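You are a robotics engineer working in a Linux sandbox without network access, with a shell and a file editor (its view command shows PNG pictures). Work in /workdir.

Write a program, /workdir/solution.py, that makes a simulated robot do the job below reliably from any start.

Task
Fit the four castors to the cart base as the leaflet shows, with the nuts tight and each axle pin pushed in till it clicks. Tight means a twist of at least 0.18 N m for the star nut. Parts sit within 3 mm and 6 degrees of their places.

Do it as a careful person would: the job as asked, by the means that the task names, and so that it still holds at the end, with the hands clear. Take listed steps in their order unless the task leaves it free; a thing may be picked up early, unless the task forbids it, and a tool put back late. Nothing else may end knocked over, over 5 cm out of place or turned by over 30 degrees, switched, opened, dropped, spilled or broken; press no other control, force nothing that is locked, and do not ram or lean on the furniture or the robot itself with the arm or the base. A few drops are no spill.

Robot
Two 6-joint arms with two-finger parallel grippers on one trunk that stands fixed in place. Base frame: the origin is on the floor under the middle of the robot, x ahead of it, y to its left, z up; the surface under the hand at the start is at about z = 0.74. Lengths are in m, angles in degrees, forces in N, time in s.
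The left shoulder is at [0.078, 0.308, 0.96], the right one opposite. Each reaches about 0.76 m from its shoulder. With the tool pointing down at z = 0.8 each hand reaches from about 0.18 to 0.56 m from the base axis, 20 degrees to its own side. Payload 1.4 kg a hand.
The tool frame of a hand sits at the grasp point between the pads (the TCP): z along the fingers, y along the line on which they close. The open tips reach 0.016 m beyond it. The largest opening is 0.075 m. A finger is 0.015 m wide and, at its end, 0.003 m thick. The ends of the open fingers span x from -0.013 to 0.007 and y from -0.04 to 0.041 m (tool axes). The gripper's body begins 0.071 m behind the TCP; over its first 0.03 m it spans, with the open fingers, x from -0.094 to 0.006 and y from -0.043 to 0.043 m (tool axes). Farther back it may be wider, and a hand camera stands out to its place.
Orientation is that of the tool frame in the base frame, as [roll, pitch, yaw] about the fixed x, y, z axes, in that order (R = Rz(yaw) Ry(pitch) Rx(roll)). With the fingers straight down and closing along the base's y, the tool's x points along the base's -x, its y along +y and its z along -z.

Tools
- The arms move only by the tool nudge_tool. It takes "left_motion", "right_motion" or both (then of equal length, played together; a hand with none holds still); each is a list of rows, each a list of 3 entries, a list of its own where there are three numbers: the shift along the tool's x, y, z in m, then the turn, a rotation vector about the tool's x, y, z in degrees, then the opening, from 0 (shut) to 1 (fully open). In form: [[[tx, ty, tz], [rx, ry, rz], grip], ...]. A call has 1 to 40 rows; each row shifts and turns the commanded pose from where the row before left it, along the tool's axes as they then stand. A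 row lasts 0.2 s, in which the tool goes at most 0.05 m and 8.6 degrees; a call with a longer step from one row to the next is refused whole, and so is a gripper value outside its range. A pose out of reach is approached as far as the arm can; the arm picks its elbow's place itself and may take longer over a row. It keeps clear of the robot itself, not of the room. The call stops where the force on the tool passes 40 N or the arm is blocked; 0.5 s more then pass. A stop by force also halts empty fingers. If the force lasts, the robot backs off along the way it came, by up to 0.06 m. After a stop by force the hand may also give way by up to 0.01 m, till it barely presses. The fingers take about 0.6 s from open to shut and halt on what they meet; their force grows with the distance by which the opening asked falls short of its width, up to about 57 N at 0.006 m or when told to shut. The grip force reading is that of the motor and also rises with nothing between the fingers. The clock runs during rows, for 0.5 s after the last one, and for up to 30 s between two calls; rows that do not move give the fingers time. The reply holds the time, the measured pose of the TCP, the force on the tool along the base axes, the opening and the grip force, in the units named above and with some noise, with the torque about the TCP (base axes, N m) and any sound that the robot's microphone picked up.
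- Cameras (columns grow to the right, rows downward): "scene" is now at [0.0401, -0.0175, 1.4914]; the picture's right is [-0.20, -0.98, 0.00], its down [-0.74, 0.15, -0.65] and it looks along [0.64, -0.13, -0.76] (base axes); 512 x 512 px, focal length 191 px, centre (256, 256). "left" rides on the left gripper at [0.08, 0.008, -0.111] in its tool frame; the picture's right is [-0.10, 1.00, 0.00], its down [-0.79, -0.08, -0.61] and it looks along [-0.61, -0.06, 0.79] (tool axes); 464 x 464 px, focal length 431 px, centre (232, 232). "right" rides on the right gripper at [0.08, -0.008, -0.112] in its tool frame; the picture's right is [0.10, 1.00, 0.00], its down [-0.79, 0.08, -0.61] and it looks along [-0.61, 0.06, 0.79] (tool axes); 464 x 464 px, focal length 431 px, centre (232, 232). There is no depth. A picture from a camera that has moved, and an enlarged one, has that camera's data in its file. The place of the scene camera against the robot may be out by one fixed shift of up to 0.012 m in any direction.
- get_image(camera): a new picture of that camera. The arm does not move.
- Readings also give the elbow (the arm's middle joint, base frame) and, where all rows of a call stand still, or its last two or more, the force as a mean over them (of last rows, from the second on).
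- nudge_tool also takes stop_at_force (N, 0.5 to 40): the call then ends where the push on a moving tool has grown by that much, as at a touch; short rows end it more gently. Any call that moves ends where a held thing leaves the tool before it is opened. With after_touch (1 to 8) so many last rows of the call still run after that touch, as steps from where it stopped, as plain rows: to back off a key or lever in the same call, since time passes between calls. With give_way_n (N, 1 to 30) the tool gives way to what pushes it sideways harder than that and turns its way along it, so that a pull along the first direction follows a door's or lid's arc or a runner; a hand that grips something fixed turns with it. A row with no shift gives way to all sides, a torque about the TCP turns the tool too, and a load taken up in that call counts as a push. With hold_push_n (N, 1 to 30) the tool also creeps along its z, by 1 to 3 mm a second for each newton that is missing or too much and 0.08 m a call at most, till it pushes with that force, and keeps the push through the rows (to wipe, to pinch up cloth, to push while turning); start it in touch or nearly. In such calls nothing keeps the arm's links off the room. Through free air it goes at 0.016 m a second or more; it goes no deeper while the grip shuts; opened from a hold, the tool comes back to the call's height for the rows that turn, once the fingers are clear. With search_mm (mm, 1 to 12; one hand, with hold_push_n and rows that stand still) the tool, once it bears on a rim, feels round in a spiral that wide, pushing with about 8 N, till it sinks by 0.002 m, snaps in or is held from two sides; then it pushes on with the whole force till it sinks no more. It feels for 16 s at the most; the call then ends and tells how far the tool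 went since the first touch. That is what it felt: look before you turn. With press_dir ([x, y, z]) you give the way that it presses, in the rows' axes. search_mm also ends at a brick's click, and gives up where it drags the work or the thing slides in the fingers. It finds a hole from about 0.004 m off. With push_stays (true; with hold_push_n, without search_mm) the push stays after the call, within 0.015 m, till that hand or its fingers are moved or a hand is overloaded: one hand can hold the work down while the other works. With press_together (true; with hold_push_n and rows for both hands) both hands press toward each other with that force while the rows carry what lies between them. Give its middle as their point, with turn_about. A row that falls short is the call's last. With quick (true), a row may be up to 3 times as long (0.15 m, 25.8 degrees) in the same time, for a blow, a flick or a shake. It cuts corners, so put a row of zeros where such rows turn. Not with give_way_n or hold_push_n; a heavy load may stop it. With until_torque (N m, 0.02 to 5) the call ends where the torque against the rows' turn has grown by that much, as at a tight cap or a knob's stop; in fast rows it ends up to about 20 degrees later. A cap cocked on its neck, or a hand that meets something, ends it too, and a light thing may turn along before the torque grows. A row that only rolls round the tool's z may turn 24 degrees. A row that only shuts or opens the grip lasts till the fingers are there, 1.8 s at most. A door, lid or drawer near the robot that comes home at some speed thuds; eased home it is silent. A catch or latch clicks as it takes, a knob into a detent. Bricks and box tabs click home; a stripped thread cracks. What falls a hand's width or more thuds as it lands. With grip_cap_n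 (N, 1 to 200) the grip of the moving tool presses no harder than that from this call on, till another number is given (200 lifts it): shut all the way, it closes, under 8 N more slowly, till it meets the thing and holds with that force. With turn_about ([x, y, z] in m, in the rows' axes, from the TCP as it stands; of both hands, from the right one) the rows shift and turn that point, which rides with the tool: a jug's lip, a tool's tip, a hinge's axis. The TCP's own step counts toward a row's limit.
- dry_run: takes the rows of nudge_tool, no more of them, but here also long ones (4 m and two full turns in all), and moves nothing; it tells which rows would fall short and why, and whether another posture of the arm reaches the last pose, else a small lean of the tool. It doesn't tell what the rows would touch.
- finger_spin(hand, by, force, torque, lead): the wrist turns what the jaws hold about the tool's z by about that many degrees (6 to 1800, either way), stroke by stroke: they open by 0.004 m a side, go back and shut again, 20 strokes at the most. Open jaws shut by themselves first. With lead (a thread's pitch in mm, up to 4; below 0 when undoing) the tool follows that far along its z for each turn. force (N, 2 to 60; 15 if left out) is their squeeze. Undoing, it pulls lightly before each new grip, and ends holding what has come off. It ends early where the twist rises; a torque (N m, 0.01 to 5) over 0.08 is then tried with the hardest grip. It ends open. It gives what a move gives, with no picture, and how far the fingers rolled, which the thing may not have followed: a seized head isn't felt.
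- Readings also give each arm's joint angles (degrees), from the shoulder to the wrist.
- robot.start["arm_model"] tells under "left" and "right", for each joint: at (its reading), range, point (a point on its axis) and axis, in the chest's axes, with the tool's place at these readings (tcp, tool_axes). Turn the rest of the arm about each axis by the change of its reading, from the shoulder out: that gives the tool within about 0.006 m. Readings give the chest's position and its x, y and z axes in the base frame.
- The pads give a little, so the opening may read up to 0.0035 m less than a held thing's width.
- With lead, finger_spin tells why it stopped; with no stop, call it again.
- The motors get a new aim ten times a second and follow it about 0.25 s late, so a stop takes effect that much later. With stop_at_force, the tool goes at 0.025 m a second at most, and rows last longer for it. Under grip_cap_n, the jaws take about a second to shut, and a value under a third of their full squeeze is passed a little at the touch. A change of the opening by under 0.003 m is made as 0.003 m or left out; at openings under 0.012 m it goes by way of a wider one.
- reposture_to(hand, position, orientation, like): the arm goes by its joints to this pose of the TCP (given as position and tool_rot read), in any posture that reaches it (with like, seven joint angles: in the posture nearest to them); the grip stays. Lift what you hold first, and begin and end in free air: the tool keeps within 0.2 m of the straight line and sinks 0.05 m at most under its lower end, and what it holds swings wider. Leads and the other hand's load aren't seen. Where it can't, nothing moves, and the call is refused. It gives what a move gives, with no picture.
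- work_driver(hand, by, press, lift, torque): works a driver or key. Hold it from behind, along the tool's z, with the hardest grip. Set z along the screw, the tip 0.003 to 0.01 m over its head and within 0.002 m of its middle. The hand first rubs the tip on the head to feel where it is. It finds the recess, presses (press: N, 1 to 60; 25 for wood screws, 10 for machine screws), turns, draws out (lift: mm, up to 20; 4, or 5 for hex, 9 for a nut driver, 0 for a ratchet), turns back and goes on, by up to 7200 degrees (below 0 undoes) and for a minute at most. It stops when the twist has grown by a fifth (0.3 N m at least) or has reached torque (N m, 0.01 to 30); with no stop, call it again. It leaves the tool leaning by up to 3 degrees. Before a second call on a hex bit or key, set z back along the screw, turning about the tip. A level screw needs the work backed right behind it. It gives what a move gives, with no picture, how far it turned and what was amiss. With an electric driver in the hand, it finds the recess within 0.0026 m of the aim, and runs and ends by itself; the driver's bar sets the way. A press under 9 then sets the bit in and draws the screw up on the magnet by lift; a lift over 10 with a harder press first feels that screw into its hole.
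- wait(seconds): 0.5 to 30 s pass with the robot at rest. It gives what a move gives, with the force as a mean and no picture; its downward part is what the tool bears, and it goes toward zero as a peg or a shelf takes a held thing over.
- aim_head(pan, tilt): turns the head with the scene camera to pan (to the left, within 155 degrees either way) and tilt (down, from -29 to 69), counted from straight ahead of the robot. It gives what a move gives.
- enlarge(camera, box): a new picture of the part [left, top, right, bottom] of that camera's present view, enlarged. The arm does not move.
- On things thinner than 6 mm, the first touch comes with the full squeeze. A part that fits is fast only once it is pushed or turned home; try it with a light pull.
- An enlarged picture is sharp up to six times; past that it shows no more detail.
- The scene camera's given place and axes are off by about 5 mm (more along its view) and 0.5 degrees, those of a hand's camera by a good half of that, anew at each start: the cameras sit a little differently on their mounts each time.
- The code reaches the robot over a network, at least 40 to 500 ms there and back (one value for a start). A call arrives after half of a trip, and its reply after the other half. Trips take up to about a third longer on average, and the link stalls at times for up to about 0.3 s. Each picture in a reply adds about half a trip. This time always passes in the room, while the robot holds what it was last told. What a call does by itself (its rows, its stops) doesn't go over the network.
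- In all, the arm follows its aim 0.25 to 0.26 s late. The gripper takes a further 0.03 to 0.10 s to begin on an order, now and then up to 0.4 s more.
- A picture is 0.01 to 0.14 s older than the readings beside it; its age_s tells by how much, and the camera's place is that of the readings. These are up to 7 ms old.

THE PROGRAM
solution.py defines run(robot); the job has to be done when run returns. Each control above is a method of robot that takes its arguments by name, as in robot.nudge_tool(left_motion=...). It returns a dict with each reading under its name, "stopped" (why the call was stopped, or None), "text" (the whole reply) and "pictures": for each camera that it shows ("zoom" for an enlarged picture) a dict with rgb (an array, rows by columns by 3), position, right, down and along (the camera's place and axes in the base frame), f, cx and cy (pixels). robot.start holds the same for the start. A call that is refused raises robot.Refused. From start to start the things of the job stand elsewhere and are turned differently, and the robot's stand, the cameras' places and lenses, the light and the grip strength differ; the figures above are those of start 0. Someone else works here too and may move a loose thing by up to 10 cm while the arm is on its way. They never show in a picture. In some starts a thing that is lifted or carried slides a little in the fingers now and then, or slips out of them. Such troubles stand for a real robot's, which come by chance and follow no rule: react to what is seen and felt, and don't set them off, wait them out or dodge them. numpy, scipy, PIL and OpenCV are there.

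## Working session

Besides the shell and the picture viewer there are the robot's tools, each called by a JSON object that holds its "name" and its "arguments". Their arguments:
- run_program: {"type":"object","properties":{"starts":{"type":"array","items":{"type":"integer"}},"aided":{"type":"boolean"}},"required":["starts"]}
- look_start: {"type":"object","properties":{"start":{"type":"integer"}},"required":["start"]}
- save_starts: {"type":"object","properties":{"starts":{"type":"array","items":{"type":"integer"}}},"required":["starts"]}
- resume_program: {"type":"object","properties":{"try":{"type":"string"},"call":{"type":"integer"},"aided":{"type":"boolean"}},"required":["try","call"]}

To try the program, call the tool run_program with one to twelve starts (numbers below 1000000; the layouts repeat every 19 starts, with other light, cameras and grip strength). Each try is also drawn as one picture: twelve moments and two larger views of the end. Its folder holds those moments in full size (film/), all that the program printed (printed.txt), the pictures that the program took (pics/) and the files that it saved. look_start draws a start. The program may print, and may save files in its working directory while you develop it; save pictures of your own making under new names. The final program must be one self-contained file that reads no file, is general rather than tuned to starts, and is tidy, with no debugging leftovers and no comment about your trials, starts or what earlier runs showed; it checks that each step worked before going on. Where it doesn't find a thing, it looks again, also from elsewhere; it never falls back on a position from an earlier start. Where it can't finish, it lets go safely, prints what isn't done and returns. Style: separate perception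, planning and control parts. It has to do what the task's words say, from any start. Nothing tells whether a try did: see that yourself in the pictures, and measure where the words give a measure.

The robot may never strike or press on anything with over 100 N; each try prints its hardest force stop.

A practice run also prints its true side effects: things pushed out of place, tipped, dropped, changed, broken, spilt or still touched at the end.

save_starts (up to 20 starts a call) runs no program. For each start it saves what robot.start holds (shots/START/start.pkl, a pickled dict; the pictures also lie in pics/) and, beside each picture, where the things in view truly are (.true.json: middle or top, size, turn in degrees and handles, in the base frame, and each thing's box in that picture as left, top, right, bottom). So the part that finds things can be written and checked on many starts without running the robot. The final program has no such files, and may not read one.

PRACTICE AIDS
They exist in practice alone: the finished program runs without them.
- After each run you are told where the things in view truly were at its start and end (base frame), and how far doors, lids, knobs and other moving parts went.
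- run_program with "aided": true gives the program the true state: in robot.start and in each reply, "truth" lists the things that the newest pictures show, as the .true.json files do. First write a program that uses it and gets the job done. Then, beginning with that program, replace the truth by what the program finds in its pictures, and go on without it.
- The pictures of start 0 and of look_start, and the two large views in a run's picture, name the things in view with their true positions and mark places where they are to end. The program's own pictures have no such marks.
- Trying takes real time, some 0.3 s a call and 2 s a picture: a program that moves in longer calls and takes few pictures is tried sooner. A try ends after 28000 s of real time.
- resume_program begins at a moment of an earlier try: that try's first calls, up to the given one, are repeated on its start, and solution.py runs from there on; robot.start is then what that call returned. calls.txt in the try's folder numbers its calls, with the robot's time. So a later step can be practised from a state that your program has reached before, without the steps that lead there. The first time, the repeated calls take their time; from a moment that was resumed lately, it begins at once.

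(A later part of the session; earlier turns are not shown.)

```bash
cd /workdir && cat src/p4_world.py
```

```text
# ---------------------------------------------------------------- perception: the workplace

TABLE_Z = .74
LEAFLET_X, LEAFLET_HALF = .205, .225   # the leaflet stands this far behind the middle of the board
WALL = .6                              # the room may end this far beside that middle
UPRIGHT = np.eye(3)
RESTS = dict(   # the usual ways a thing lies: its turn from upright, the period and the step of its heading
    base=[(UPRIGHT, 180, 4)],
    pad=[(UPRIGHT, 180, 7.5)],
    fork=[(UPRIGHT, 360, 7.5)],
    wheel=[(UPRIGHT, 180, 12)],
    pin=[(UPRIGHT, 360, 15)],
    nut=[(UPRIGHT, 60, 15), (turn("x", 53 * DEG), 360, 20)])
FALLEN = dict(
    base=[], pad=[],
    fork=[(turn("x", 91 * DEG), 360, 10), (turn("x", -96 * DEG), 360, 10), (turn("y", -147 * DEG), 360, 10)],
    wheel=[(turn("x", 90 * DEG), 1, 1), (turn("x", 70 * DEG), 360, 30), (turn("x", 30 * DEG), 360, 20)],
    pin=[(turn("y", -90 * DEG), 1, 1)],
    nut=[(turn("x", 180 * DEG), 60, 15), (turn("x", 90 * DEG), 360, 20)])
PROPPED = dict(
    nut=[(turn("x", tilt * DEG) @ turn("z", spin * DEG), 360, 20) for tilt, spin in ((28, 0), (40, 30), (72, 0), (80, 30), (110, 0), (140, 0))],
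    pin=[(turn("y", tilt * DEG), 360, 15) for tilt in (-50, -20, 15, 40)])
TOPS = dict(board=(BOARD_HALF, 0), base=(BASE_HALF, BASE_TOP), pad=(np.array([52, 25]) * MM, PAD_THICK * MM),
            fork=(np.array([52, 18]) * MM, PLATE_THICK * MM), rest=(np.array([20, 7]) * MM, 7 * MM))
ALL_RESTS = {kind: RESTS[kind] + FALLEN[kind] for kind in RESTS}
ANYHOW = {kind: ALL_RESTS[kind] + PROPPED.get(kind, []) for kind in RESTS}
CLEAR = dict(board=.25, base=.3, pad=.35, fork=.3, wheel=.35, pin=.35, nut=.35, finger=.3)   # least score of a true fit
SURE = .52                                                                                     # score beyond doubt


class Trouble(Exception):
    """A step that did not work."""


def swing_of(part):
    """By how many degrees a part may have swung in the fingers; pictures tell less of that than the grip does for a pin."""
    return 1 if part.kind == "pin" else 4


def read_pose(reply, hand):
    return pose(Rotation.from_euler("xyz", reply[hand + "_tool_rot"], degrees=True).as_matrix(), reply[hand + "_position"])


class World:
    """Finds the kit with the head camera and keeps track of it with the hand cameras."""

    def __init__(self, robot, chains):
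        self.robot, self.belief = robot, Belief()
        self.board, self.base = Frame(self.belief, "board"), Frame(self.belief, "base")
        self.parts = [Frame(self.belief, kind) for kind in ("pad", "fork", "wheel", "pin", "nut") for _ in range(4)]
        self.sites = leaflet_sites(self.base)
        self.holders, self.head, self.wide, self.leaflet = [], None, None, 0.
        self.leads, self.mirages = {}, []
        self.spare = Frame(self.belief)
        self.tools, self.cameras, self.fingers = {}, {}, {}
        self.preview = View(robot.start["pictures"][HANDS[0]], Frame(self.belief), near=True)
        for hand, chain in chains.items():
            read = read_pose(robot.start, hand)
            tool = self.tools[hand] = Tool(self.belief, chain, read)
            mount = inv(read) @ camera_pose(robot.start["pictures"][hand])
            self.cameras[hand] = Frame(self.belief).put(tool.T @ mount, tool, spread(2.3, .3))
            self.fingers[hand] = [Frame(self.belief, "finger", finger_shape(side)).put(tool.T, tool, spread(.1, 0))
                                  for side in (1, -1)]

    # -- what lies where

    def held(self, hand):
        return next((t for t in self.parts if t.parent is self.tools[hand] and not t.lost), None)

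    def standing(self):
        return [t for t in [self.board, self.base] + self.parts if not t.lost and not isinstance(t.parent, Tool)]

    def loose(self):
        return [t for t in self.parts if not t.lost and t.parent is self.board]

    def fitted(self, *kinds):
        return [site.part for site in self.sites if site.part and site.kind in (kinds or STEPS)]

    def pins(self):
        return [t for t in self.parts if t.kind == "pin" and not t.lost]

    def support(self, points):
        """Height of the flat top under each point."""
        if self.board.lost:
            return np.full(np.shape(points)[:-1], TABLE_Z)
        height = self.board.T[2, 3] - BOARD_THICK
        tops = [self.board] + [h for h in self.holders if h.kind in TOPS]
        for thing in tops if self.base.lost else tops + [self.base] + self.fitted("pad", "fork"):
            (half, top), T = TOPS[thing.kind], thing.T
            over = (np.abs((points - T[:3, 3]) @ T[:3, :2]) < half).all(-1)
            height = np.maximum(height, over * (T[2, 3] + top))
        return height

    def lying(self, kind, R, point, floor=None):
        """The pose of a thing with these axes whose middle is over the point and which touches what is under it."""
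        shape = SHAPES[kind]
        floor = self.support(point) if floor is None else floor
        T = pose(R, point - R @ shape.centre)
        T[..., 2, 3] = floor - (R[..., 2, :] @ shape.corners.T).min(-1)
        return T

    def is_level(self, thing, T):
        """Whether a thing at T lies squarely on what is under it."""
        axis = "xyz".index(SYMMETRY[thing.kind][1] or "z")
        lowest = apply(T, thing.shape.corners)[:, 2].min() - self.support(apply(T, thing.shape.centre))
        return abs(lowest) < 1.5 * MM and abs(wrap(np.arccos(np.clip(T[2, axis], -1, 1)), 90 * DEG)) < 1.5 * DEG

    def lay(self, thing, T, mm=3., deg=5., propped=False):
        """Believes that a loose thing lies at T, with its height and tilt in doubt unless it lies level."""
        if thing is self.board:
            return thing.put(T, None, spread((20, 20, 1), (.05, .05, 2)))
        height, tilt = (3, 7) if thing is not self.base and (propped or not self.is_level(thing, T)) else (.3, .3)
        return thing.put(T, self.board, spread((mm, mm, height), (tilt, tilt, deg)))

    def lose(self, part):
        """Gives a part up for lost, remembering where it was last."""
        self.lay(part, part.T).lost = True

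    def miss(self, part, felt=False):
        """Takes note that a part was not found where it seemed to be, by a hand camera or by the fingers."""
        self.mirages.append((part.kind, part.middle, felt))
        part.misses += 1

    def forget_misses(self, kind):
        self.mirages = [mirage for mirage in self.mirages if mirage[0] != kind]

    def vacant(self, thing, T):
        """Whether a thing could lie at T: not in another part, on the leaflet or far from the board."""
        middle, size = apply(T, thing.shape.centre), np.ptp(thing.shape.corners, axis=0)
        if thing is self.board:
            return True
        (x, y, _), eye = apply(inv(self.board.T), [middle, self.head.T[:3, 3]])
        sight_lines = np.interp((LEAFLET_X, x), (eye[0], max(x, LEAFLET_X)), (eye[1], y))
        if x > LEAFLET_X and (np.abs(sight_lines - self.leaflet) < LEAFLET_HALF).any() or not (-.215 < x < .3 and abs(y) < WALL):
            return False
        for other in self.standing():
            apart = np.linalg.norm((other.middle - middle)[:2])
            if other in self.parts and other is not thing and apart < .08:
                depth = max(solid.depth(apply(inv(other.T), middle)[None])[0] for solid in other.shape.solids)
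                if depth > -.35 * size.min() or other.kind == thing.kind and apart < .8 * size[:2].min():
                    return False
        return True

    def share_in_sight(self, hand, T, thing):
        """How much of a thing's outline the hand's camera would see with the tool at T."""
        self.preview.camera.anchor = T @ self.cameras[hand].local
        return Fit(self.preview, [thing], self.standing() + self.holders).share(thing)

    def sees(self, hand, T, thing):
        """Whether the hand's camera would see enough of a thing, and from high enough, to measure it."""
        ray = (T @ self.cameras[hand].local)[:3, 3] - thing.middle
        return ray[2] > .35 * np.linalg.norm(ray) and self.share_in_sight(hand, T, thing) > .55

    # -- finding things in a picture

    def search(self, view, kind, centres, span, rests=None, lift=0., ways=RESTS):
        """Likely poses of a thing within the span of the given points, each with its score and the view."""
        shape, found = SHAPES[kind], []
        for centre in centres:
            floor = self.support(centre) + lift
            reach = span * view.f / np.linalg.norm(centre - view.camera.T[:3, 3])
            for R in rests or [turn("z", a * DEG) @ R for R, period, step in ways[kind] for a in np.arange(0, period, step)]:
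                T = self.lying(kind, R, centre, floor)
                middle = apply(T, shape.centre)
                for score, slid in view.slide(view.edges(shape, T, clip=False), reach, 60, 2):
                    found.append((score, R, view.pixels(middle) + slid, middle[2], floor - lift))
        found.sort(key=lambda f: -f[0])
        guesses = []
        for score, R, uv, z, floor in found[:150]:
            floor_there = self.support(view.on_plane(uv, z))
            point = view.on_plane(uv, z + floor_there - floor)
            guesses.append((score, view, self.lying(kind, R, point, floor_there + lift)))
        return guesses

    def try_fit(self, view, thing, blockers, span=0):
        """The score and the refined pose of one thing, leaving the belief as it is."""
        fit = Fit(view, [thing], blockers)
        found = fit.edges() if span else None
        if found:
            self.belief.x[:] = fit.jumps(found, span)[0]
        fit.refine((6, 4, 3, 2))
        score, T = fit.scores.get(thing, 0) * min(1, fit.counts.get(thing, 0) / 20), thing.T
        fit.undo()
        return score, T

    def weigh(self, view, thing, T, blockers, propped=False):
        """The score and the refined pose of a guess at where a lost thing lies."""
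        score, T = self.try_fit(view, self.lay(thing, T, propped=propped), blockers, 0 if thing in self.parts else 12)
        thing.lost = True
        if view.near:
            score *= min(1, 2 * Fit(view, [thing], blockers).share(thing))
        if thing.kind == "nut":
            black = view.darkness(thing.shape.solids[0], T, [b for b in blockers if b in self.parts])
            score *= min(1, .85 + black if view.near else .3 + 1.2 * black)
        if thing.kind == "pin":
            score *= min(1, .2 + 1.4 * view.reds(self.pins())[view.rings(thing.shape.solids[0], T, (.2, .45, .7))].mean())
        corners, middle = apply(T, thing.shape.corners), apply(T, thing.shape.centre)
        sunk = thing in self.parts and corners[:, 2].min() < self.support(corners).min() - MM
        belied = sum(kind == thing.kind and (felt or not view.near) and np.linalg.norm((middle - point)[:2]) < .03
                     for kind, point, felt in self.mirages)
        return score - .08 * propped - .08 * sunk - .1 * belied, T

    def adopt(self, things, guesses, blockers=(), leeway=.1, lenience=0., tries=4):
        """Gives things of one kind the best of the guessed poses that hold up; those left over are lost.

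        A pose counts for less the farther it is from where one of them was last, beyond the leeway.
        Gives the places that were looked at, the likeliest first."""
        probe, spots = things[0], []
        apart = .6 * np.sort(np.ptp(probe.shape.corners, axis=0))[1]
        last = {thing: thing.T for thing in things if thing.parent}

        def away(T, thing):
            return np.linalg.norm((apply(T, probe.shape.centre) - apply(last.get(thing, T), probe.shape.centre))[:2])

        def merit(trial):
            distance = min(away(trial[-1], thing) for thing in things)
            return trial[0] - .1 * (distance > apart) - .1 * (distance > .13)

        for thing in things:
            thing.lost = True
        blockers = self.standing() + list(blockers)
        for _, view, T in sorted(guesses, key=merit, reverse=True):
            middle = apply(T, probe.shape.centre)
            spot = next((s for s in spots if np.linalg.norm(middle - s[0]) < apart), None)
            if (len(spot[2]) < tries if spot else len(spots) < len(things) + 6) and self.vacant(probe, T):
                if not spot:
                    spots.append((middle, view, []))
                (spot or spots[-1])[2].append(self.weigh(view, probe, T, blockers))
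        spots.sort(key=lambda s: -max(map(merit, s[2])))
        for _, view, tried in spots[:len(things) + 2] if probe in self.parts else []:
            score, T = max(tried, key=merit)
            if .2 < score < SURE + .1:
                closer = self.search(view, probe.kind, [apply(T, probe.shape.centre)], apart, ways=ANYHOW)
                tried += [self.weigh(view, probe, U, blockers) for _, _, U in closer[:30]]
                tried += [self.weigh(view, probe, U, blockers, True) for _, U in sorted(tried, key=merit)[-5:]]
        waiting = list(things)
        for score, T in sorted((t for spot in spots for t in spot[2]), key=merit, reverse=True):
            if waiting and min(score, merit((score, T)) + leeway) > CLEAR[probe.kind] + .05 - lenience and self.vacant(waiting[0], T):
                thing = min(waiting, key=lambda t: away(T, t))
                self.lay(thing, T).score = score
                waiting.remove(thing)
        if probe in waiting:
            probe.put(last.get(probe, np.eye(4)), self.board if probe in last else None, 0).lost = True
        DEBUG("adopt", probe.kind, len(things), len(waiting), np.array([max(t[0] for t in s[2]) for s in spots]))
        return [middle for middle, _, _ in spots]

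    def confirm(self, view, things, blockers):
        """Fits things to a picture, leaving out those that are not where they were thought to be."""
        scores = {}
        for _ in range(3):
            fit = Fit(view, things, blockers)
            fit.lock()
            scores.update({t: s for t, s in fit.scores.items() if fit.counts[t] > 12})
            amiss = [t for t in fit.scores if fit.scores[t] < CLEAR[t.kind]]
            things = [t for t in fit.scores if t not in amiss]
            if any(fit.counts[t] > 12 for t in things) and not any(fit.counts[t] > 12 for t in amiss):
                fit.keep()
                break
            fit.undo()
            if not amiss:
                break
        return scores

    # -- the head camera

    def zoom(self, point, half):
        """An enlarged head-camera picture of the surroundings of a point."""
        u, v = self.wide.pixels(point)
        w = int(half * self.wide.f / np.linalg.norm(point - self.head.T[:3, 3]))
        u, v = (int(np.clip(c, w, n - w)) for c, n in zip((u, v), self.wide.limit))
        return View(self.robot.enlarge(camera="scene", box=[u - w, v - w, u + w, v + w])["pictures"]["zoom"], self.head)

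    def grid(self, xs, ys):
        return [apply(self.board.T, (x, y, 0)) for x in xs for y in ys]

    def find_board(self):
        self.robot.aim_head(pan=0, tilt=56)
        picture = self.robot.get_image(camera="scene")["pictures"]["scene"]
        self.head = Frame(self.belief).put(camera_pose(picture), None, spread(8, .5))
        self.wide = View(picture, self.head)
        view = self.zoom(np.array([.5, 0, TABLE_Z]), .6)
        centres = [np.array([x, y, TABLE_Z]) for x in np.arange(.42, .63, .04) for y in np.arange(-.2, .21, .08)]
        headings = [turn("z", a * DEG) for a in np.arange(-12, 12.1, 2)]
        self.adopt([self.board], self.search(view, "board", centres, .05, headings))
        if self.board.lost:
            raise Trouble("the kit's board is not in sight")
        self.confirm(view, [self.board], [])
        self.find_leaflet(view)

    def find_leaflet(self, view):
        """Finds the middle of the leaflet along the board's far edge by its print."""
        step = 2 * MM
        ys, zs = np.arange(-.4, .4, step), np.arange(.04, .16, step)
        uv = view.pixels(apply(self.board.T, block([LEAFLET_X + .035], ys, zs))).astype(np.float32).reshape(len(ys), -1, 2)
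        grey = np.log(cv2.remap(view.rgb, uv[..., 0], uv[..., 1], cv2.INTER_LINEAR).mean(2) + 12)
        printed = (np.abs(grey[:, 2:] - grey[:, :-2]).max(1) / .12).clip(0, 1) ** 2
        self.leaflet = ys[np.convolve(printed, np.hanning(2 * LEAFLET_HALF / step) ** .25, "same").argmax()]

    def find_base(self):
        view, before = self.zoom(self.board.middle, .36), self.base.T
        self.adopt([self.base], self.search(view, "base", self.grid((-.1, -.03, .04), (-.08, 0, .08)), .05))
        if self.base.lost:
            raise Trouble("the cart base is not in sight")
        self.lay(self.base, nearest_like("base", self.base.T, before))

    def red_spots(self, view):
        """Where the heads of lost pins in a picture may lie: at the height of the board or of the base."""
        _, _, stats, middles = cv2.connectedComponentsWithStats(view.reds(self.pins()).astype(np.uint8))
        spots = sorted((k for k in range(1, len(stats)) if 30 < stats[k, cv2.CC_STAT_AREA] < 6000), key=lambda k: -stats[k, -1])
        points = [view.on_plane(middles[k], self.board.T[2, 3] + up + 7 * MM) for k in spots[:8] for up in (0, BASE_TOP)]
        return [point for point in points if abs(point[2] - self.support(point)) < 22 * MM]

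    def scan(self, view, kind, ways, lift=0.):
        """Likely poses of a thing anywhere in a picture."""
        if kind == "pin":
            return self.search(view, kind, self.red_spots(view), .025, lift=lift, ways=ways)
        places = (np.arange(4) + .5) / 4
        centres = [view.on_plane(view.limit * (u, v), self.board.T[2, 3]) for u in places for v in places]
        span = .14 * view.limit[0] * np.linalg.norm(centres[0] - view.camera.T[:3, 3]) / view.f
        return self.search(view, kind, centres, span, lift=lift, ways=ways)

    def check(self, views):
        """Fits all that stands to the head camera's pictures; gives the best score of each thing."""
        scores = {}
        for view in views:
            for thing, score in self.confirm(view, self.standing(), self.standing() + self.holders).items():
                scores[thing] = max(score, scores.get(thing, 0))
        return scores

    def survey(self):
        """Checks every thing with the head camera and looks for those that are lost; gives their scores."""
        first = not self.holders
        if self.board.lost:
            self.find_board()
        views = [self.zoom(middle, .23) for middle in self.grid([-.005], (.42, .14, -.14, -.42))]
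        for least in (SURE, CLEAR["base"]):
            if self.base.lost:
                self.find_base()
            self.base.loosen(spread((2, 2, 0), (0, 0, 1)))
            for thing, score in self.check(views).items():
                faint = score < (least if thing is self.base else CLEAR[thing.kind] + .05)
                thing.lost = faint and thing.parent is self.board and not thing.sighted
            if not self.base.lost:
                break
        for ways, kind in product((RESTS, ALL_RESTS)[not first:], ("pad", "fork", "wheel", "pin", "nut")):
            lost = [t for t in self.parts if t.kind == kind and t.lost]
            if lost:
                guesses = [g for view in views for g in self.scan(view, kind, ways, .007 * (ways is RESTS and kind == "pin"))]
                guesses += [(1, view, t.T) for t in lost for view in views if t.parent and view.inside(view.pixels(t.middle), 25)]
                self.leads[kind] = self.adopt(lost, guesses)[:len(lost) + 2]
        scores = self.check(views)
        if first:
            self.add_holders()
        return scores

    def add_holders(self):
        """Wheels come in cradles and pins on rests, which stay where they are."""
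        for part in self.parts:
            if part.kind in ("wheel", "pin") and not part.lost:
                T = pose(turn("z", heading(part.T[:3, 0])), np.r_[part.T[:2, 3], self.board.T[2, 3]])
                self.holders.append(Frame(self.belief, "cradle" if part.kind == "wheel" else "rest").put(T, self.board, 0))
                if part.kind == "pin":
                    part.put(T @ shift(z=.014), self.board, spread((3, 3, .3), (1, 1, 4)))

    # -- the hand cameras

    def hand_view(self, hand, gap):
        picture = self.robot.get_image(camera=hand)["pictures"][hand]
        tool, camera = self.tools[hand], self.cameras[hand]
        tool.q = tool.chain.inverse(camera_pose(picture) @ inv(camera.anchor))
        tool.drift()
        for finger, side in zip(self.fingers[hand], (1, -1)):
            finger.anchor = shift(y=side * gap / 2)
        return View(picture, camera, near=True)

    def follow_held(self, view, part, blockers):
        """Measures how a part sits in the fingers, where it may have slid or swung, unless something hides it."""
        tool, fingers = part.parent, [b for b in blockers if b.kind == "finger"]
        slip = spread((1.2, .3, 2.4), (1.5, swing_of(part), 1.5))
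        part.loosen(.15 * slip)
        seen, whole = (len(Fit(view, [part], others).edges().get(part, ())) for others in (blockers, fingers))
        if seen < .75 * whole:
            return part.score
        score, _ = self.try_fit(view, part, blockers)
        usual, tried = max(SURE, part.score - .08) if seen == whole else CLEAR[part.kind] - .1, []
        self.spare.kind, self.spare.shape = part.kind, part.shape
        for swing, spin in product((0, 8, -8, 18, -18, 30, -30, 45, -45), (0, 15, 30, 45) if part.kind == "nut" else (0,)):
            if max([score] + [t[0] for t in tried]) < usual:
                T = tool.T @ shift(z=.008) @ pose(turn("y", swing * DEG)) @ shift(z=-.008) @ part.local @ pose(turn("z", spin * DEG))
                tried.append(self.try_fit(view, self.spare.put(T, tool, 2 * slip), fingers, 40))
        best, T = max(tried, key=lambda t: t[0], default=(0, None))
        if best > max(score + .08, CLEAR[part.kind] + .1):
            DEBUG("slid", part.kind, "%.2f -> %.2f" % (score, best), difference(inv(tool.T) @ T, part.local) / spread(1, 1))
            part.put(T, tool, slip)
        part.score = self.confirm(view, [part], blockers).get(part, 0)
        return part.score

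    def follow_loose(self, view, part, blockers):
        """Measures where a loose part lies, looking round for it if it is not where it was."""
        before, others = part.T, [b for b in blockers if b not in self.standing() and b is not part]
        lenience = .04 * min(part.misses, 2)
        if part.lost:
            self.adopt([part], self.scan(view, part.kind, ALL_RESTS), others, .1, lenience - .05)
        else:
            part.loosen(spread((1.5, 1.5, .1), (0, 0, 2)))
            score, T = self.try_fit(view, part, blockers, 16)
            if score < SURE:
                centres = [part.middle + (x, y, 0) for x in (-.06, 0, .06) for y in (-.06, 0, .06)]
                guesses = [(1, view, T), (1, view, before)] + self.search(view, part.kind, centres, .04, ways=ALL_RESTS)
                self.adopt([part], guesses, others, 0, lenience)
            if part.lost:
                self.miss(part)
        part.sighted = not part.lost
        return 0 if part.lost else self.confirm(view, [part], blockers).get(part, 0)

    def follow_base(self, view, blockers):
        """Measures where the base lies with what is on it; it is lost if none of that is seen in its place."""
        self.base.loosen(spread((1.5, 1.5, .1), (0, 0, 1)))
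        things = [self.base] + self.fitted()
        in_sight = sum(edges[:, 8].sum() for edges in Fit(view, things, blockers).edges().values()) > 60
        scores = self.confirm(view, things, blockers)
        self.base.lost = in_sight and all(score < CLEAR[thing.kind] + .05 for thing, score in scores.items())
        return scores

    def follow_nut(self, view, nut, blockers):
        """Measures how high a nut stands on its stud, whichever way its lobes point."""
        sigma, T = spread((.3, .3, 1.5), (.7, .7, 8)), nut.T
        tried = [self.try_fit(view, nut.put(T @ pose(turn("z", a * DEG)), self.base, sigma), blockers) for a in (0, 15, 30, 45)]
        nut.put(max(tried, key=lambda t: t[0])[1], self.base, sigma)
        return self.confirm(view, [nut], blockers).get(nut, 0)

    def look(self, hand, gap, sought=None):
        """Updates the belief from a hand-camera picture; gives the score of each thing in sight."""
        view, held, scores = self.hand_view(hand, gap), self.held(hand), {}
        things = self.standing()
        blockers = things + self.holders + self.fingers[hand] + [held] * bool(held)
        if held:
            scores[held] = self.follow_held(view, held, blockers)
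        else:
            self.confirm(view, self.fingers[hand], self.fingers[hand])
        for thing in things:
            if thing.parent is self.board:
                thing.loosen(spread((.1, .1, 0), (0, 0, .05)) * (3 if thing is self.base else 1))
        apart = [self.base] + self.fitted() if sought is self.base else [sought]
        apart = [] if self.tools[hand].strange else apart
        scores.update(self.confirm(view, [t for t in things if t not in apart], blockers))
        if sought is self.base:
            scores.update(self.follow_base(view, blockers))
        elif sought:
            scores[sought] = (self.follow_nut if sought in self.fitted() else self.follow_loose)(view, sought, blockers)
        SHOW(self, view, scores, blockers, sought or held)
        return scores
```

```bash
cd /workdir && cat src/p7_job.py
```

```text
# ---------------------------------------------------------------- control: the job

def feeling(*radii):
    """Sideways offsets with which a part that is held back feels for its place."""
    return [np.zeros(2)] * 3 + [spot[:2] * MM for radius in radii for spot in lathe([(radius, 0)], sides=6)]


FEELS = dict(pad=feeling(1.5, 3), fork=feeling(1.5, 3), nut=feeling(.8, 1.5), wheel=feeling(1.5))
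LAGS = dict(pad=5 * MM, fork=5 * MM, nut=4 * MM, wheel=8 * MM)                          # how hard a part is fed
ENOUGH = dict(pad=1.5 * MM, fork=1.5 * MM, nut=2 * MM, wheel=2 * MM, pin=6.5 * MM)      # how near counts as gone in
PIN_AIMS = np.array([.2, 2]) * MM   # a pin is offered at these heights in turn, as its tip sinks once it has missed
PIN_CAUGHT = 13 * MM                # with no more than this to go, a pin is through the near cheek
WOBBLE = pose(exp_rot(np.r_[np.zeros((1, 3)), lathe([(3.5, 0)], 0, sides=10), np.zeros((2, 3))] * DEG))
THREAD_PITCH = 1 * MM
PIN_HOME_GAP = (PIN_HEAD + CHEEK + CATCH) * MM


class Job:
    def __init__(self, robot):
        self.world = World(robot, {hand: Chain(robot.start, hand) for hand in HANDS})
        self.planner = Planner(self.world)
        self.arms = {hand: Arm(robot, hand, self.world.tools[hand]) for hand in HANDS}
        self.chosen, self.effort, self.setback = None, Counter(), Trouble("it took too many goes")

    # -- getting about

    def look(self, arm, sought=None):
        hidden = sought in self.world.loose() and not self.world.sees(arm.hand, arm.tool.T, sought)
        return self.world.look(arm.hand, arm.gap, None if hidden else sought)

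    def watch(self, arm, thing):
        """Looks at a thing that has to be there for the work to go on."""
        scores = self.look(arm, thing)
        if thing and thing.lost:
            raise Trouble("the %s is no longer where it was" % thing.kind)
        return scores

    def travel(self, arm, goal, gap=None):
        """Takes the tool to a pose over everything in the way, with the other arm drawn back."""
        for other in self.arms.values():
            if other is not arm:
                self.park(other)
        self.carry(arm, goal, gap)

    def carry(self, arm, goal, gap=None):
        start = arm.tool.T
        way = self.planner.way(arm.hand, goal, max(arm.gap, gap or 0))
        if way[0, 2, 3] > start[2, 3] + 5 * MM and not arm.follow(line(start, way[0])):
            raise Trouble("the hand was stopped as it rose")
        if arm.astray:
            arm.resume()
        arm.opening = arm.opening if gap is None else gap
        if not arm.follow(way, line(way[-1], goal), stride=.025 if self.world.held(arm.hand) else arm.STRIDE):
            if np.linalg.norm(difference(arm.tool.T, goal) / spread(32, 10)) > 1:
                raise Trouble("the hand was stopped on its way")
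            arm.resume()

    def park(self, arm):
        if arm.parked:
            return
        azimuth = (40 if arm.hand == "left" else -35) * DEG
        goal = pose(hanging(azimuth), np.r_[arm.chain.root[:2] + .14 * np.array([np.cos(azimuth), np.sin(azimuth)]), .94])
        if self.world.board.lost:
            arm.follow(arm.chain.between(arm.tool.T, goal, np.linspace(0, 1, 21)))
        else:
            self.carry(arm, goal)
        arm.parked = True

    def survey(self):
        for arm in self.arms.values():
            self.park(arm)
        scores = self.world.survey()
        DEBUG("survey", " ".join("%s:%.2f" % (t.kind, s) for t, s in scores.items()), "lost", [p.kind for p in self.world.parts if p.lost])
        return scores

    def visit(self, point, part=None, nearest=.18):
        """Takes a hand camera to where it sees a place well; gives the arm."""
        hand, goal = self.planner.vantage(point, part, nearest)
        self.travel(self.arms[hand], goal, None if self.world.held(hand) else .07)
        return self.arms[hand]

    def sight(self, part):
        self.watch(self.visit(part.middle, part), part)
        part.sighted = True

    def hunt(self, part):
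        """Looks for a lost part with the hand cameras: where it was or seemed to be, then all over the table."""
        world, visited = self.world, []
        last = part.middle if part.parent else world.board.middle
        leads = [last] + [point for kind, point, _ in world.mirages if kind == part.kind] + world.leads.get(part.kind, [])
        rest = sorted(world.grid((-.12, .12), np.arange(-.5, .51, .2)), key=lambda p: np.linalg.norm(p - last))
        for point, nearest in [(p, .18) for p in leads] + [(p, .26) for p in rest]:
            if all(np.linalg.norm(point - other) > .03 for other in visited):
                visited.append(point)
                with suppress(Trouble):
                    if self.look(self.visit(point, None, nearest), part)[part]:
                        return
        part.misses += 1
        world.forget_misses(part.kind)
        raise Trouble("a %s is nowhere to be seen" % part.kind)

    def close_in(self, arm, goal, direction, end=0., sought=None):
        """Runs up along a line to a distance from a goal, which is measured anew on the way."""
        if not arm.slide(backed(goal(), end + RUN_UP, direction), .015):
            raise Trouble("the hand was stopped as it came near")
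        before = goal()
        arm.glide(before, direction, end + RUN_UP, end + RUN_UP / 2)
        self.watch(arm, sought)
        if np.linalg.norm(difference(goal(), before) / spread(10, 15)) > 1:
            if sought in self.world.loose():
                sought.sighted = False
            raise Trouble("things look different from near by")
        return arm.glide(goal(), direction, end + RUN_UP / 2, end)

    def hover(self, arm, part, over, gap):
        """Brings the fingers to a pose over a loose part; tells whether they are there and the part is where it was."""
        before = part.T
        if not part.sighted and not self.world.sees(arm.hand, over, part):
            return self.sight(part)
        self.travel(arm, over, gap)
        self.watch(arm, part)
        if not part.sighted:
            return self.sight(part)
        DEBUG("hover change", difference(nearest_like(part.kind, part.T, before), before) / spread(1, 1))
        return alike(part.kind, part.T, before)

    def withdraw(self, arm, gap):
        arm.set_gap(gap)
        arm.slide(backed(arm.tool.T, .045))

    # -- bringing things within reach

    def rake(self, part, hand, gap, behind, way):
        """Draws a part nearer with the tips of the fingers."""
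        arm, planned = self.arms[hand], part.middle
        if not self.hover(arm, part, backed(behind, .045, UP), gap):
            return

        def goal():
            return shift(*part.middle - planned) @ behind

        self.close_in(arm, goal, UP, sought=part)
        length, outward = min(np.linalg.norm(way), .11), -way / np.linalg.norm(way)
        short = arm.glide(backed(goal(), -length, outward), outward, length, 0, .01, .015)
        self.world.lay(part, backed(part.T, min(0, short + 6 * MM - length), outward), 8, 10)
        clear = backed(arm.tool.T, 6 * MM, outward + UP)
        arm.follow(line(arm.tool.T, clear), line(clear, backed(clear, .06, UP)))
        self.look(arm, part)

    def pull_base(self, goal):
        """Takes the base by its two near pegs and slides it to a pose."""
        base, grips = self.world.base, self.planner.base_handles()
        arms = {self.arms[hand]: grip for hand, grip in grips.items()}
        for arm, grip in arms.items():
            self.carry(arm, backed(base.T @ grip.T, .07), .035)
            self.watch(arm, self.world.base)
        for arm, grip in arms.items():
            self.close_in(arm, lambda: base.T @ grip.T, UP, sought=base)
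        drive({arm: arm.rows([arm.aim] * 5, [0] * 5) for arm in arms})
        DEBUG("base gaps", [arm.gap / MM for arm in arms])
        if all(arm.gap > 2 * MM for arm in arms):
            held = {arm: inv(base.T) @ arm.tool.T for arm in arms}
            for T in list(line(base.T, goal)) + [goal] * 2:
                aims = {arm: arm.chain.inverse(arm.aim) + .7 * (arm.joints(T @ held[arm]) - arm.tool.q) for arm in arms}
                if not drive({arm: arm.rows(line(arm.aim, arm.chain.forward(aims[arm]))[1::2]) for arm in arms}):
                    break
            drive({arm: arm.rows(line(arm.aim, arm.read)[1::2]) for arm in arms})
            seen = [arm.tool.T @ inv(held[arm]) @ grip.T for arm, grip in arms.items()]
            was = [base.T @ grip.T for grip in arms.values()]
            R = turn("z", heading(seen[0][:3, 3] - seen[1][:3, 3]) - heading(was[0][:3, 3] - was[1][:3, 3]))
            move = (np.mean(seen, 0)[:3, 3] - R @ np.mean(was, 0)[:3, 3]) * (1, 1, 0)
            self.world.lay(base, pose(R, move) @ base.T, 4, 2)
        drive({arm: arm.rows([arm.aim] * 3, [.035] * 3) for arm in arms})
        for arm in arms:
            arm.slide(backed(arm.tool.T, .06, UP))
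        for arm in arms:
            self.watch(arm, self.world.base)
        DEBUG("dragged", difference(base.T, goal) / spread(1, 1))

    def bring_base(self):
        """Pulls the base to where the hands reach all of its corners; tells whether it is there already."""
        base, planner = self.world.base, self.planner
        if base.lost:
            self.survey()
        goal = planner.base_goal()
        DEBUG("base", base.T[:2, 3], planner.base_cost(base.T), "goal", goal[:2, 3], planner.base_cost(goal))
        if planner.base_cost(base.T) < planner.base_cost(goal) + 1.5:
            return True
        self.pull_base(goal)

    # -- taking and leaving parts

    def fetch(self, site):
        """Takes up a part for a site, or does something that brings one within reach."""
        world, planner = self.world, self.planner
        lost = [p for p in world.parts if p.kind == site.kind and p.lost]
        if lost and not (self.chosen in world.loose() and self.chosen.sighted):
            self.survey()
        parts = sorted((p for p in world.loose() if p.kind == site.kind), key=lambda p: (p is not self.chosen, p.T[0, 3]))
        if self.chosen in lost and self.chosen.lost or not parts:
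            part, self.chosen = self.chosen if self.chosen in lost else lost[0], None
            self.hunt(part)
            self.chosen = part
        else:
            self.obtain(parts, site)

    def obtain(self, parts, site):
        """Takes up the first of the parts that has a way to the site; failing that, works toward one."""
        planner = self.planner
        for part in parts:
            pick = planner.pick(part, site)
            if pick:
                self.chosen = part
                return self.take(part, pick)
        for part in parts:
            self.chosen = part
            if not part.sighted:
                return self.sight(part)
            sweep = planner.sweep(part)
            pick = None if sweep and part.kind == "pad" and self.world.is_level(part, part.T) else planner.grab(part)
            if pick:
                return self.take(part, pick, 1.)
            sweep = sweep or planner.stretch(part)
            if sweep:
                return self.rake(part, *sweep)
            blocker = planner.blocker(part)
            if blocker:
                return self.take(*blocker, 1.)
            part.sighted = False
        self.survey()
        raise Trouble("no %s can be got at" % site.kind)

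    def take(self, part, pick, wear=0.):
        """Takes up a part; the wear makes the same grip dearer next time even if it works."""
        arm, grip, planned = self.arms[pick.hand], pick.grip, part.T
        if not self.hover(arm, part, backed(part.T @ pick.before, .055), grip.opening):
            return
        self.planner.failures[part, grip.key] += wear

        def found():
            return nearest_like(part.kind, part.T, planned)

        short = self.close_in(arm, lambda: found() @ pick.before, way_out(found() @ pick.before), sought=part)
        if short < 6 * MM:
            arm.set_gap(0, 5)
        DEBUG("gripped", part.kind, "gap %.1f short %.1f" % (arm.gap / MM, short / MM))
        tool, gripped = arm.tool.T, grip.holds(arm.gap)
        slack = (inv(tool) @ found() @ pick.before)[:3, 3] * (1, 0, 1)
        arm.grip = grip.closed(arm.gap)
        if not (gripped and arm.slide(backed(tool, .045), .012) and arm.tool.T[2, 3] > tool[2, 3] + 8 * MM):
            if arm.gap < 2 * MM:
                self.world.miss(part, True)
            self.withdraw(arm, grip.opening)
            self.planner.failures[part, grip.key] += 1
            part.loosen(spread((4, 4, 0), (0, 0, 8)))
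            part.sighted = False
            raise Trouble("the fingers did not get hold of the %s" % part.kind)
        part.put(arm.tool.T @ shift(*slack) @ inv(pick.after) @ inv(found()) @ part.T, arm.tool, spread((1.2, .4, 1.2), (2, swing_of(part), 2)))
        part.score, part.misses = SURE, 0
        self.world.forget_misses(part.kind)

    def check_hold(self, arm, part):
        if not arm.grip.holds(arm.gap):
            self.world.lose(part)
            arm.set_gap(arm.grip.opening)
            raise Trouble("the %s slipped out" % part.kind)

    def deliver(self, arm, part, site):
        """Takes a held part to the site, or to a place on its way there or out of the way."""
        self.check_hold(arm, part)
        seen = self.look(arm)[part] > CLEAR[part.kind]
        DEBUG("held", part.kind, "%.2f" % part.score, "gap %.1f" % (arm.gap / MM), "vs grip", difference(nearest_like(part.kind, part.local, inv(arm.grip.T)), inv(arm.grip.T)) / spread(1, 1))
        drop = seen and part.kind == site.kind and self.planner.drop(part, site, arm.hand, arm.grip, True)
        if drop and drop.final:
            if self.enter(arm, part, site, drop):
                return self.release(arm, part, site)
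            drop = self.planner.drop(part, site, arm.hand, arm.grip, False)
        self.put_down(arm, part, drop or self.planner.unload(part, arm.hand, arm.grip))

    def put_down(self, arm, part, drop):
        world = self.world
        place, planned = inv(world.board.T) @ drop.goal, part.local

        def goal():
            return drop.tool_pose(part, world.board.T @ place)

        self.travel(arm, backed(goal(), RUN_UP + 5 * MM, UP))
        self.check_hold(arm, part)
        self.look(arm)
        if not alike(part.kind, part.local, planned):
            return
        arm.glide(goal(), UP, RUN_UP, 2 * MM)
        arm.feed(goal(), UP, 2.5 * MM, 2 * feeling(), 8 * MM)
        self.check_hold(arm, part)
        T = part.T
        arm.set_gap(arm.grip.opening)
        world.lay(part, world.lying(part.kind, nearest_like(part.kind, drop.goal, T)[:3, :3], apply(T, part.shape.centre)))
        arm.slide(backed(arm.tool.T, .045))
        self.look(arm, part)

    # -- fitting parts

    def enter(self, arm, part, site, drop):
        """Brings a held part to its site and into it; tells whether it went in."""
        direction, sideways = way_in(site), part.kind == "pin"
        gate = GATES[part.kind] + (4 if sideways else 2) * MM
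        aim, planned, start = 0, part.local, gate + RUN_UP + 8 * MM * sideways

        def goal():
            return backed(drop.tool_pose(part, release_pose(site)), aim, UP)

        def inspect(sought=None):
            self.check_hold(arm, part)
            self.look(arm, sought)
            return (part.T[:3, 3] - release_pose(site)[:3, 3]) @ direction

        self.travel(arm, backed(backed(goal(), start, direction), 15 * MM, UP))
        for aim in PIN_AIMS if sideways else (0, 0, 0):
            self.check_hold(arm, part)
            if arm.astray:
                arm.resume()
            scores = self.watch(arm, self.world.base)
            if site.under and not site.under.checked and scores.get(site.under.part, 1) < CLEAR[site.under.kind]:
                self.recheck(site.under)
                raise Trouble("the %s had to be checked" % site.under.kind)
            if not alike(part.kind, part.local, planned):
                break
            if sideways:
                arm.slide(backed(goal(), start, direction), .015)
            self.close_in(arm, goal, direction, gate)
            inspect()
            DEBUG("gate", part.kind, "aim %.1f" % (aim / MM), site.misfit(part.T)[0] / MM, "%.1f" % (site.misfit(part.T)[1] / DEG), TRUE(part, site))
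            for _ in range(1 if sideways else 2):
                if sideways:
                    self.thread(arm, site, goal())
                else:
                    arm.feed(goal(), direction, ENOUGH[part.kind], FEELS[part.kind], LAGS[part.kind])
                left = inspect(self.world.base if sideways else None)
                DEBUG("entered", part.kind, "left %.1f" % (left / MM), site.misfit(part.T)[0] / MM, "%.1f" % (site.misfit(part.T)[1] / DEG), TRUE(part, site))
                if left < ENOUGH[part.kind] and not self.world.base.lost:
                    return True
            back = backed(arm.tool.T, start - left, direction)
            arm.swing(np.r_[arm.tool.T[None], line(arm.tool.T, back)], stride=.012)
            arm.slide(backed(back, 15 * MM, UP))
        self.check_hold(arm, part)
        return False

    def thread(self, arm, site, goal):
        """Finds the hole in the near cheek with a held pin, and works the pin on into the wheel."""
        direction = way_in(site)
        if arm.push(goal, direction, PIN_CAUGHT - 2 * MM, 10 * MM, 3 * MM) < PIN_CAUGHT or arm.seek(direction):
            arm.push(goal, direction, 0, 44 * MM, 9 * MM, site.T @ WOBBLE @ inv(site.T))
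        self.world.base.loosen(spread((4, 1, 0), (0, 0, 1.5)))

    def release(self, arm, part, site):
        """Lets go of a part that has gone in, and sees that it stays there."""
        T = part.T
        arm.set_gap(arm.grip.opening)
        site.part = part.put(T if part.kind == "pin" else nearest_like(part.kind, release_pose(site), T), site.parent, spread(1.2, 2))
        arm.slide(backed(arm.tool.T, .045))
        score, (offset, angle) = self.look(arm).get(part), site.misfit(part.T)
        DEBUG("placed", part.kind, score, offset / MM, "%.1f" % (angle / DEG))
        site.done = part.kind in ("pad", "fork", "wheel")
        for other in self.world.loose():
            other.sighted = False
        if site.done and score is not None and (score < CLEAR[part.kind] or np.linalg.norm(offset) > 2.8 * MM or angle > 4 * DEG):
            self.undo(site, score > CLEAR[part.kind])

    def undo(self, site, seen):
        """Takes note that a part is not in its place after all."""
        self.chosen, site.part, site.done = site.part, None, False
        self.world.lay(self.chosen, self.chosen.T).loosen(spread(1, 2))
        self.chosen.lost = not seen
        raise Trouble("the %s does not sit in its place" % site.kind)

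    def recheck(self, site):
        """Takes a good look at a fitted part that may have been knocked out of its place."""
        score = self.watch(self.visit(site.part.middle, site.part), self.world.base).get(site.part, 1)
        DEBUG("doubted", site.kind, site.corner, score)
        site.checked = score > CLEAR[site.kind]
        if not site.checked:
            self.undo(site, False)

    def tighten(self, site):
        """Runs a nut down its stud, stroke by stroke, and tightens it."""
        nut, (hand, grip, first, last) = site.part, self.planner.arc(site)
        arm, height = self.arms[hand], site.misfit(nut.T)[0][2]

        def at(angle, drop=0.):
            return backed(site.T @ pose(turn("z", angle)) @ grip.T, height - np.asarray(drop)[..., None], UP)

        def turned():
            return np.pi / 2 - wrap(heading((grip.T @ inv(at(first)) @ arm.tool.T @ inv(grip.T))[:3, 0]) + np.pi / 2)

        def measure():
            nut.put(backed(nearest_like("nut", site.T, nut.T), height, UP), self.world.base, 0)
            if self.look(arm, nut)[nut] < CLEAR["nut"]:
                self.withdraw(arm, grip.opening)
                if self.look(arm, nut)[nut] < CLEAR["nut"]:
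                    self.undo(site, False)
                raise Trouble("the nut was not in sight")
            DEBUG("nut height %.1f seen" % (height / MM), site.misfit(nut.T)[0] / MM)
            return np.clip(site.misfit(nut.T)[0][2], 0, NUT_PROUD)

        self.travel(arm, backed(at(first), .045), grip.opening)
        self.watch(arm, self.world.base)
        height = measure()
        self.close_in(arm, lambda: at(first), way_out(at(first)))
        angles, lead = np.linspace(first, last, 13), (first - last) / (2 * np.pi) * THREAD_PITCH
        for stroke in range(int(2 * NUT_PROUD / lead)):
            if stroke % 3 == 2:
                height = (height + measure()) / 2
            arm.home_in(at(first))
            arm.set_gap(0, 3)
            press = 4 * MM * (height > NUT_PROUD - MM)
            DEBUG("stroke", stroke, "gap %.1f" % (arm.gap / MM), difference(arm.tool.T, at(first)) / spread(1, 1))
            drops = np.minimum(np.linspace(0, 4, 13), 1) * press + np.linspace(0, lead, 13)
            free = arm.swing(at(angles, drops), until_torque=.3)
            DEBUG("  end", free, "turned %.0f" % (turned() / DEG), "twist", arm.twist, "u6 %.2f" % ((arm.chain.inverse(arm.aim) - arm.tool.q)[5] / DEG), difference(arm.tool.T, at(first - turned(), lead)) / spread(1, 1))
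            height = max(0, height - turned() / (2 * np.pi) * THREAD_PITCH)
            if not free and self.wrench(arm, at, first - turned()):
                self.withdraw(arm, grip.opening)
                site.done = measure() < 1.5 * MM
                return
            arm.set_gap(grip.opening, 3)
            arm.swing(at(np.linspace(last if free else first - turned(), first, 13), np.linspace(press * free, 0, 13)))
        self.withdraw(arm, grip.opening)
        raise Trouble("the nut does not get tight")

    @staticmethod
    def wrench(arm, at, angle):
        """Turns a nut that has come to its seat a little further; tells whether it then takes enough twist."""
        twists, step = [], 3 * DEG
        for k in range(7):
            arm.swing(at(angle - step * np.array([k, k + 1])), pause=2)
            twists.append(arm.twist)
            DEBUG("  wrench", arm.twist, "u", (arm.chain.inverse(arm.aim) - arm.tool.q) / DEG)
            if k > 2 and np.mean(twists[-2:]) > .42:
                break
        arm.play([arm.read] * 2)
        return np.mean(twists[-2:]) > .3

    def squeeze(self, site):
        """Presses a pin home between the fingers, against the catch on the far cheek."""
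        fork, pin = site.parent, site.part
        proud = np.clip(-site.misfit(pin.T)[0][0], 0, PIN_PROUD + ENOUGH["pin"])
        hand, grip = self.planner.choose(fork.T @ shift(y=proud / 2), SQUEEZES, without=[pin])
        arm = self.arms[hand]

        def goal(out=proud):
            return fork.T @ shift(y=out / 2) @ grip.T

        self.travel(arm, backed(goal(), .045), grip.opening)
        self.watch(arm, self.world.base)
        self.close_in(arm, goal, way_out(goal()))
        outs = np.r_[np.arange(proud + 6 * MM, MM, -3.2 * MM), -2 * MM, -15 * MM, [-PIN_HOME_GAP] * 3]
        joints = arm.joints(np.array([goal(out) for out in outs.clip(0, proud)]))
        arm.play(arm.chain.forward(arm.chain.inverse(arm.aim) + joints - joints[0]), PIN_HOME_GAP + outs)
        gap, clicked = arm.gap, "snap" in arm.text
        DEBUG("squeezed gap %.1f" % (gap / MM), clicked)
        self.withdraw(arm, min(gap + 20 * MM, grip.opening))
        if gap < PIN_HOME_GAP - 6 * MM and not clicked:
            if self.look(arm).get(pin, 0) < CLEAR["pin"]:
                self.undo(site, False)
            raise Trouble("the fingers missed the pin")
        pin.put(backed(nearest_like("pin", site.T, pin.T), max(0, gap - PIN_HOME_GAP), way_in(site)), fork, spread(.5, 1))
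        site.done = clicked or gap < PIN_HOME_GAP + .5 * MM

    # -- the whole

    def advance(self, site):
        """Does the next thing that a site needs; tells whether it is done."""
        world = self.world
        holding = [(arm, world.held(hand)) for hand, arm in self.arms.items() if world.held(hand)]
        if world.base.lost:
            self.survey()
        elif holding:
            self.deliver(*holding[0], site)
        elif site.part is None:
            self.fetch(site)
        else:
            (self.tighten if site.kind == "nut" else self.squeeze)(site)
        return site.done

    def review(self, kind):
        """Looks over the work after a step."""
        scores = self.survey()
        for site in self.world.sites:
            if site.kind == kind and kind not in ("nut", "pin") and scores.get(site.part, 1) < .45:
                self.recheck(site)

    def todo(self):
        """The open sites of the first step that has any, the far ones first."""
        sites, middle = [s for s in self.world.sites if not s.done], self.world.base.T[0, 3]
        return sorted((s for s in sites if s.kind == sites[0].kind), key=lambda s: (s.T[0, 3] < middle, s.T[1, 3]))

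    def prepare(self):
        for _ in range(8):
            try:
                if self.bring_base():
                    return
            except Trouble as trouble:
                DEBUG("TROUBLE", trouble)
                self.setback = trouble
        if self.world.base.lost:
            raise self.setback

    def assemble(self):
        """Works through the sites, turning to another of the same step where one makes trouble."""
        while self.todo():
            todo = self.todo()
            site = min(todo, key=lambda s: self.effort[s] // 24)
            if self.effort[site] > 64 or sum(self.effort.values()) > 300:
                raise self.setback
            self.effort[site] += 1
            try:
                if self.advance(site) and len(todo) == 1:
                    self.review(site.kind)
            except Trouble as trouble:
                DEBUG("TROUBLE", trouble)
                self.setback = trouble
                self.effort[site] += 3

    def stand_down(self):
        """Puts down whatever is still held, and draws both hands back."""
        for hand, arm in self.arms.items():
            for _ in range(3):
                with suppress(Trouble, self.world.robot.Refused):
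                    part = self.world.held(hand)
                    if part:
                        self.put_down(arm, part, self.planner.unload(part, hand, arm.grip))
                    elif not arm.parked:
                        arm.set_gap(max(arm.opening, min(arm.gap + 10 * MM, arm.FULL_GAP)))
                        self.park(arm)


def run(robot):
    job = Job(robot)
    try:
        job.prepare()
        job.assemble()
    except (Trouble, robot.Refused) as trouble:
        missing = Counter(site.kind for site in job.world.sites if not site.done)
        print("Gave up: %s. Not fitted: %s." % (trouble, ", ".join("%d x %s" % (n, kind) for kind, n in missing.items())))
    else:
        print("All four castors are fitted.")
    job.stand_down()
```

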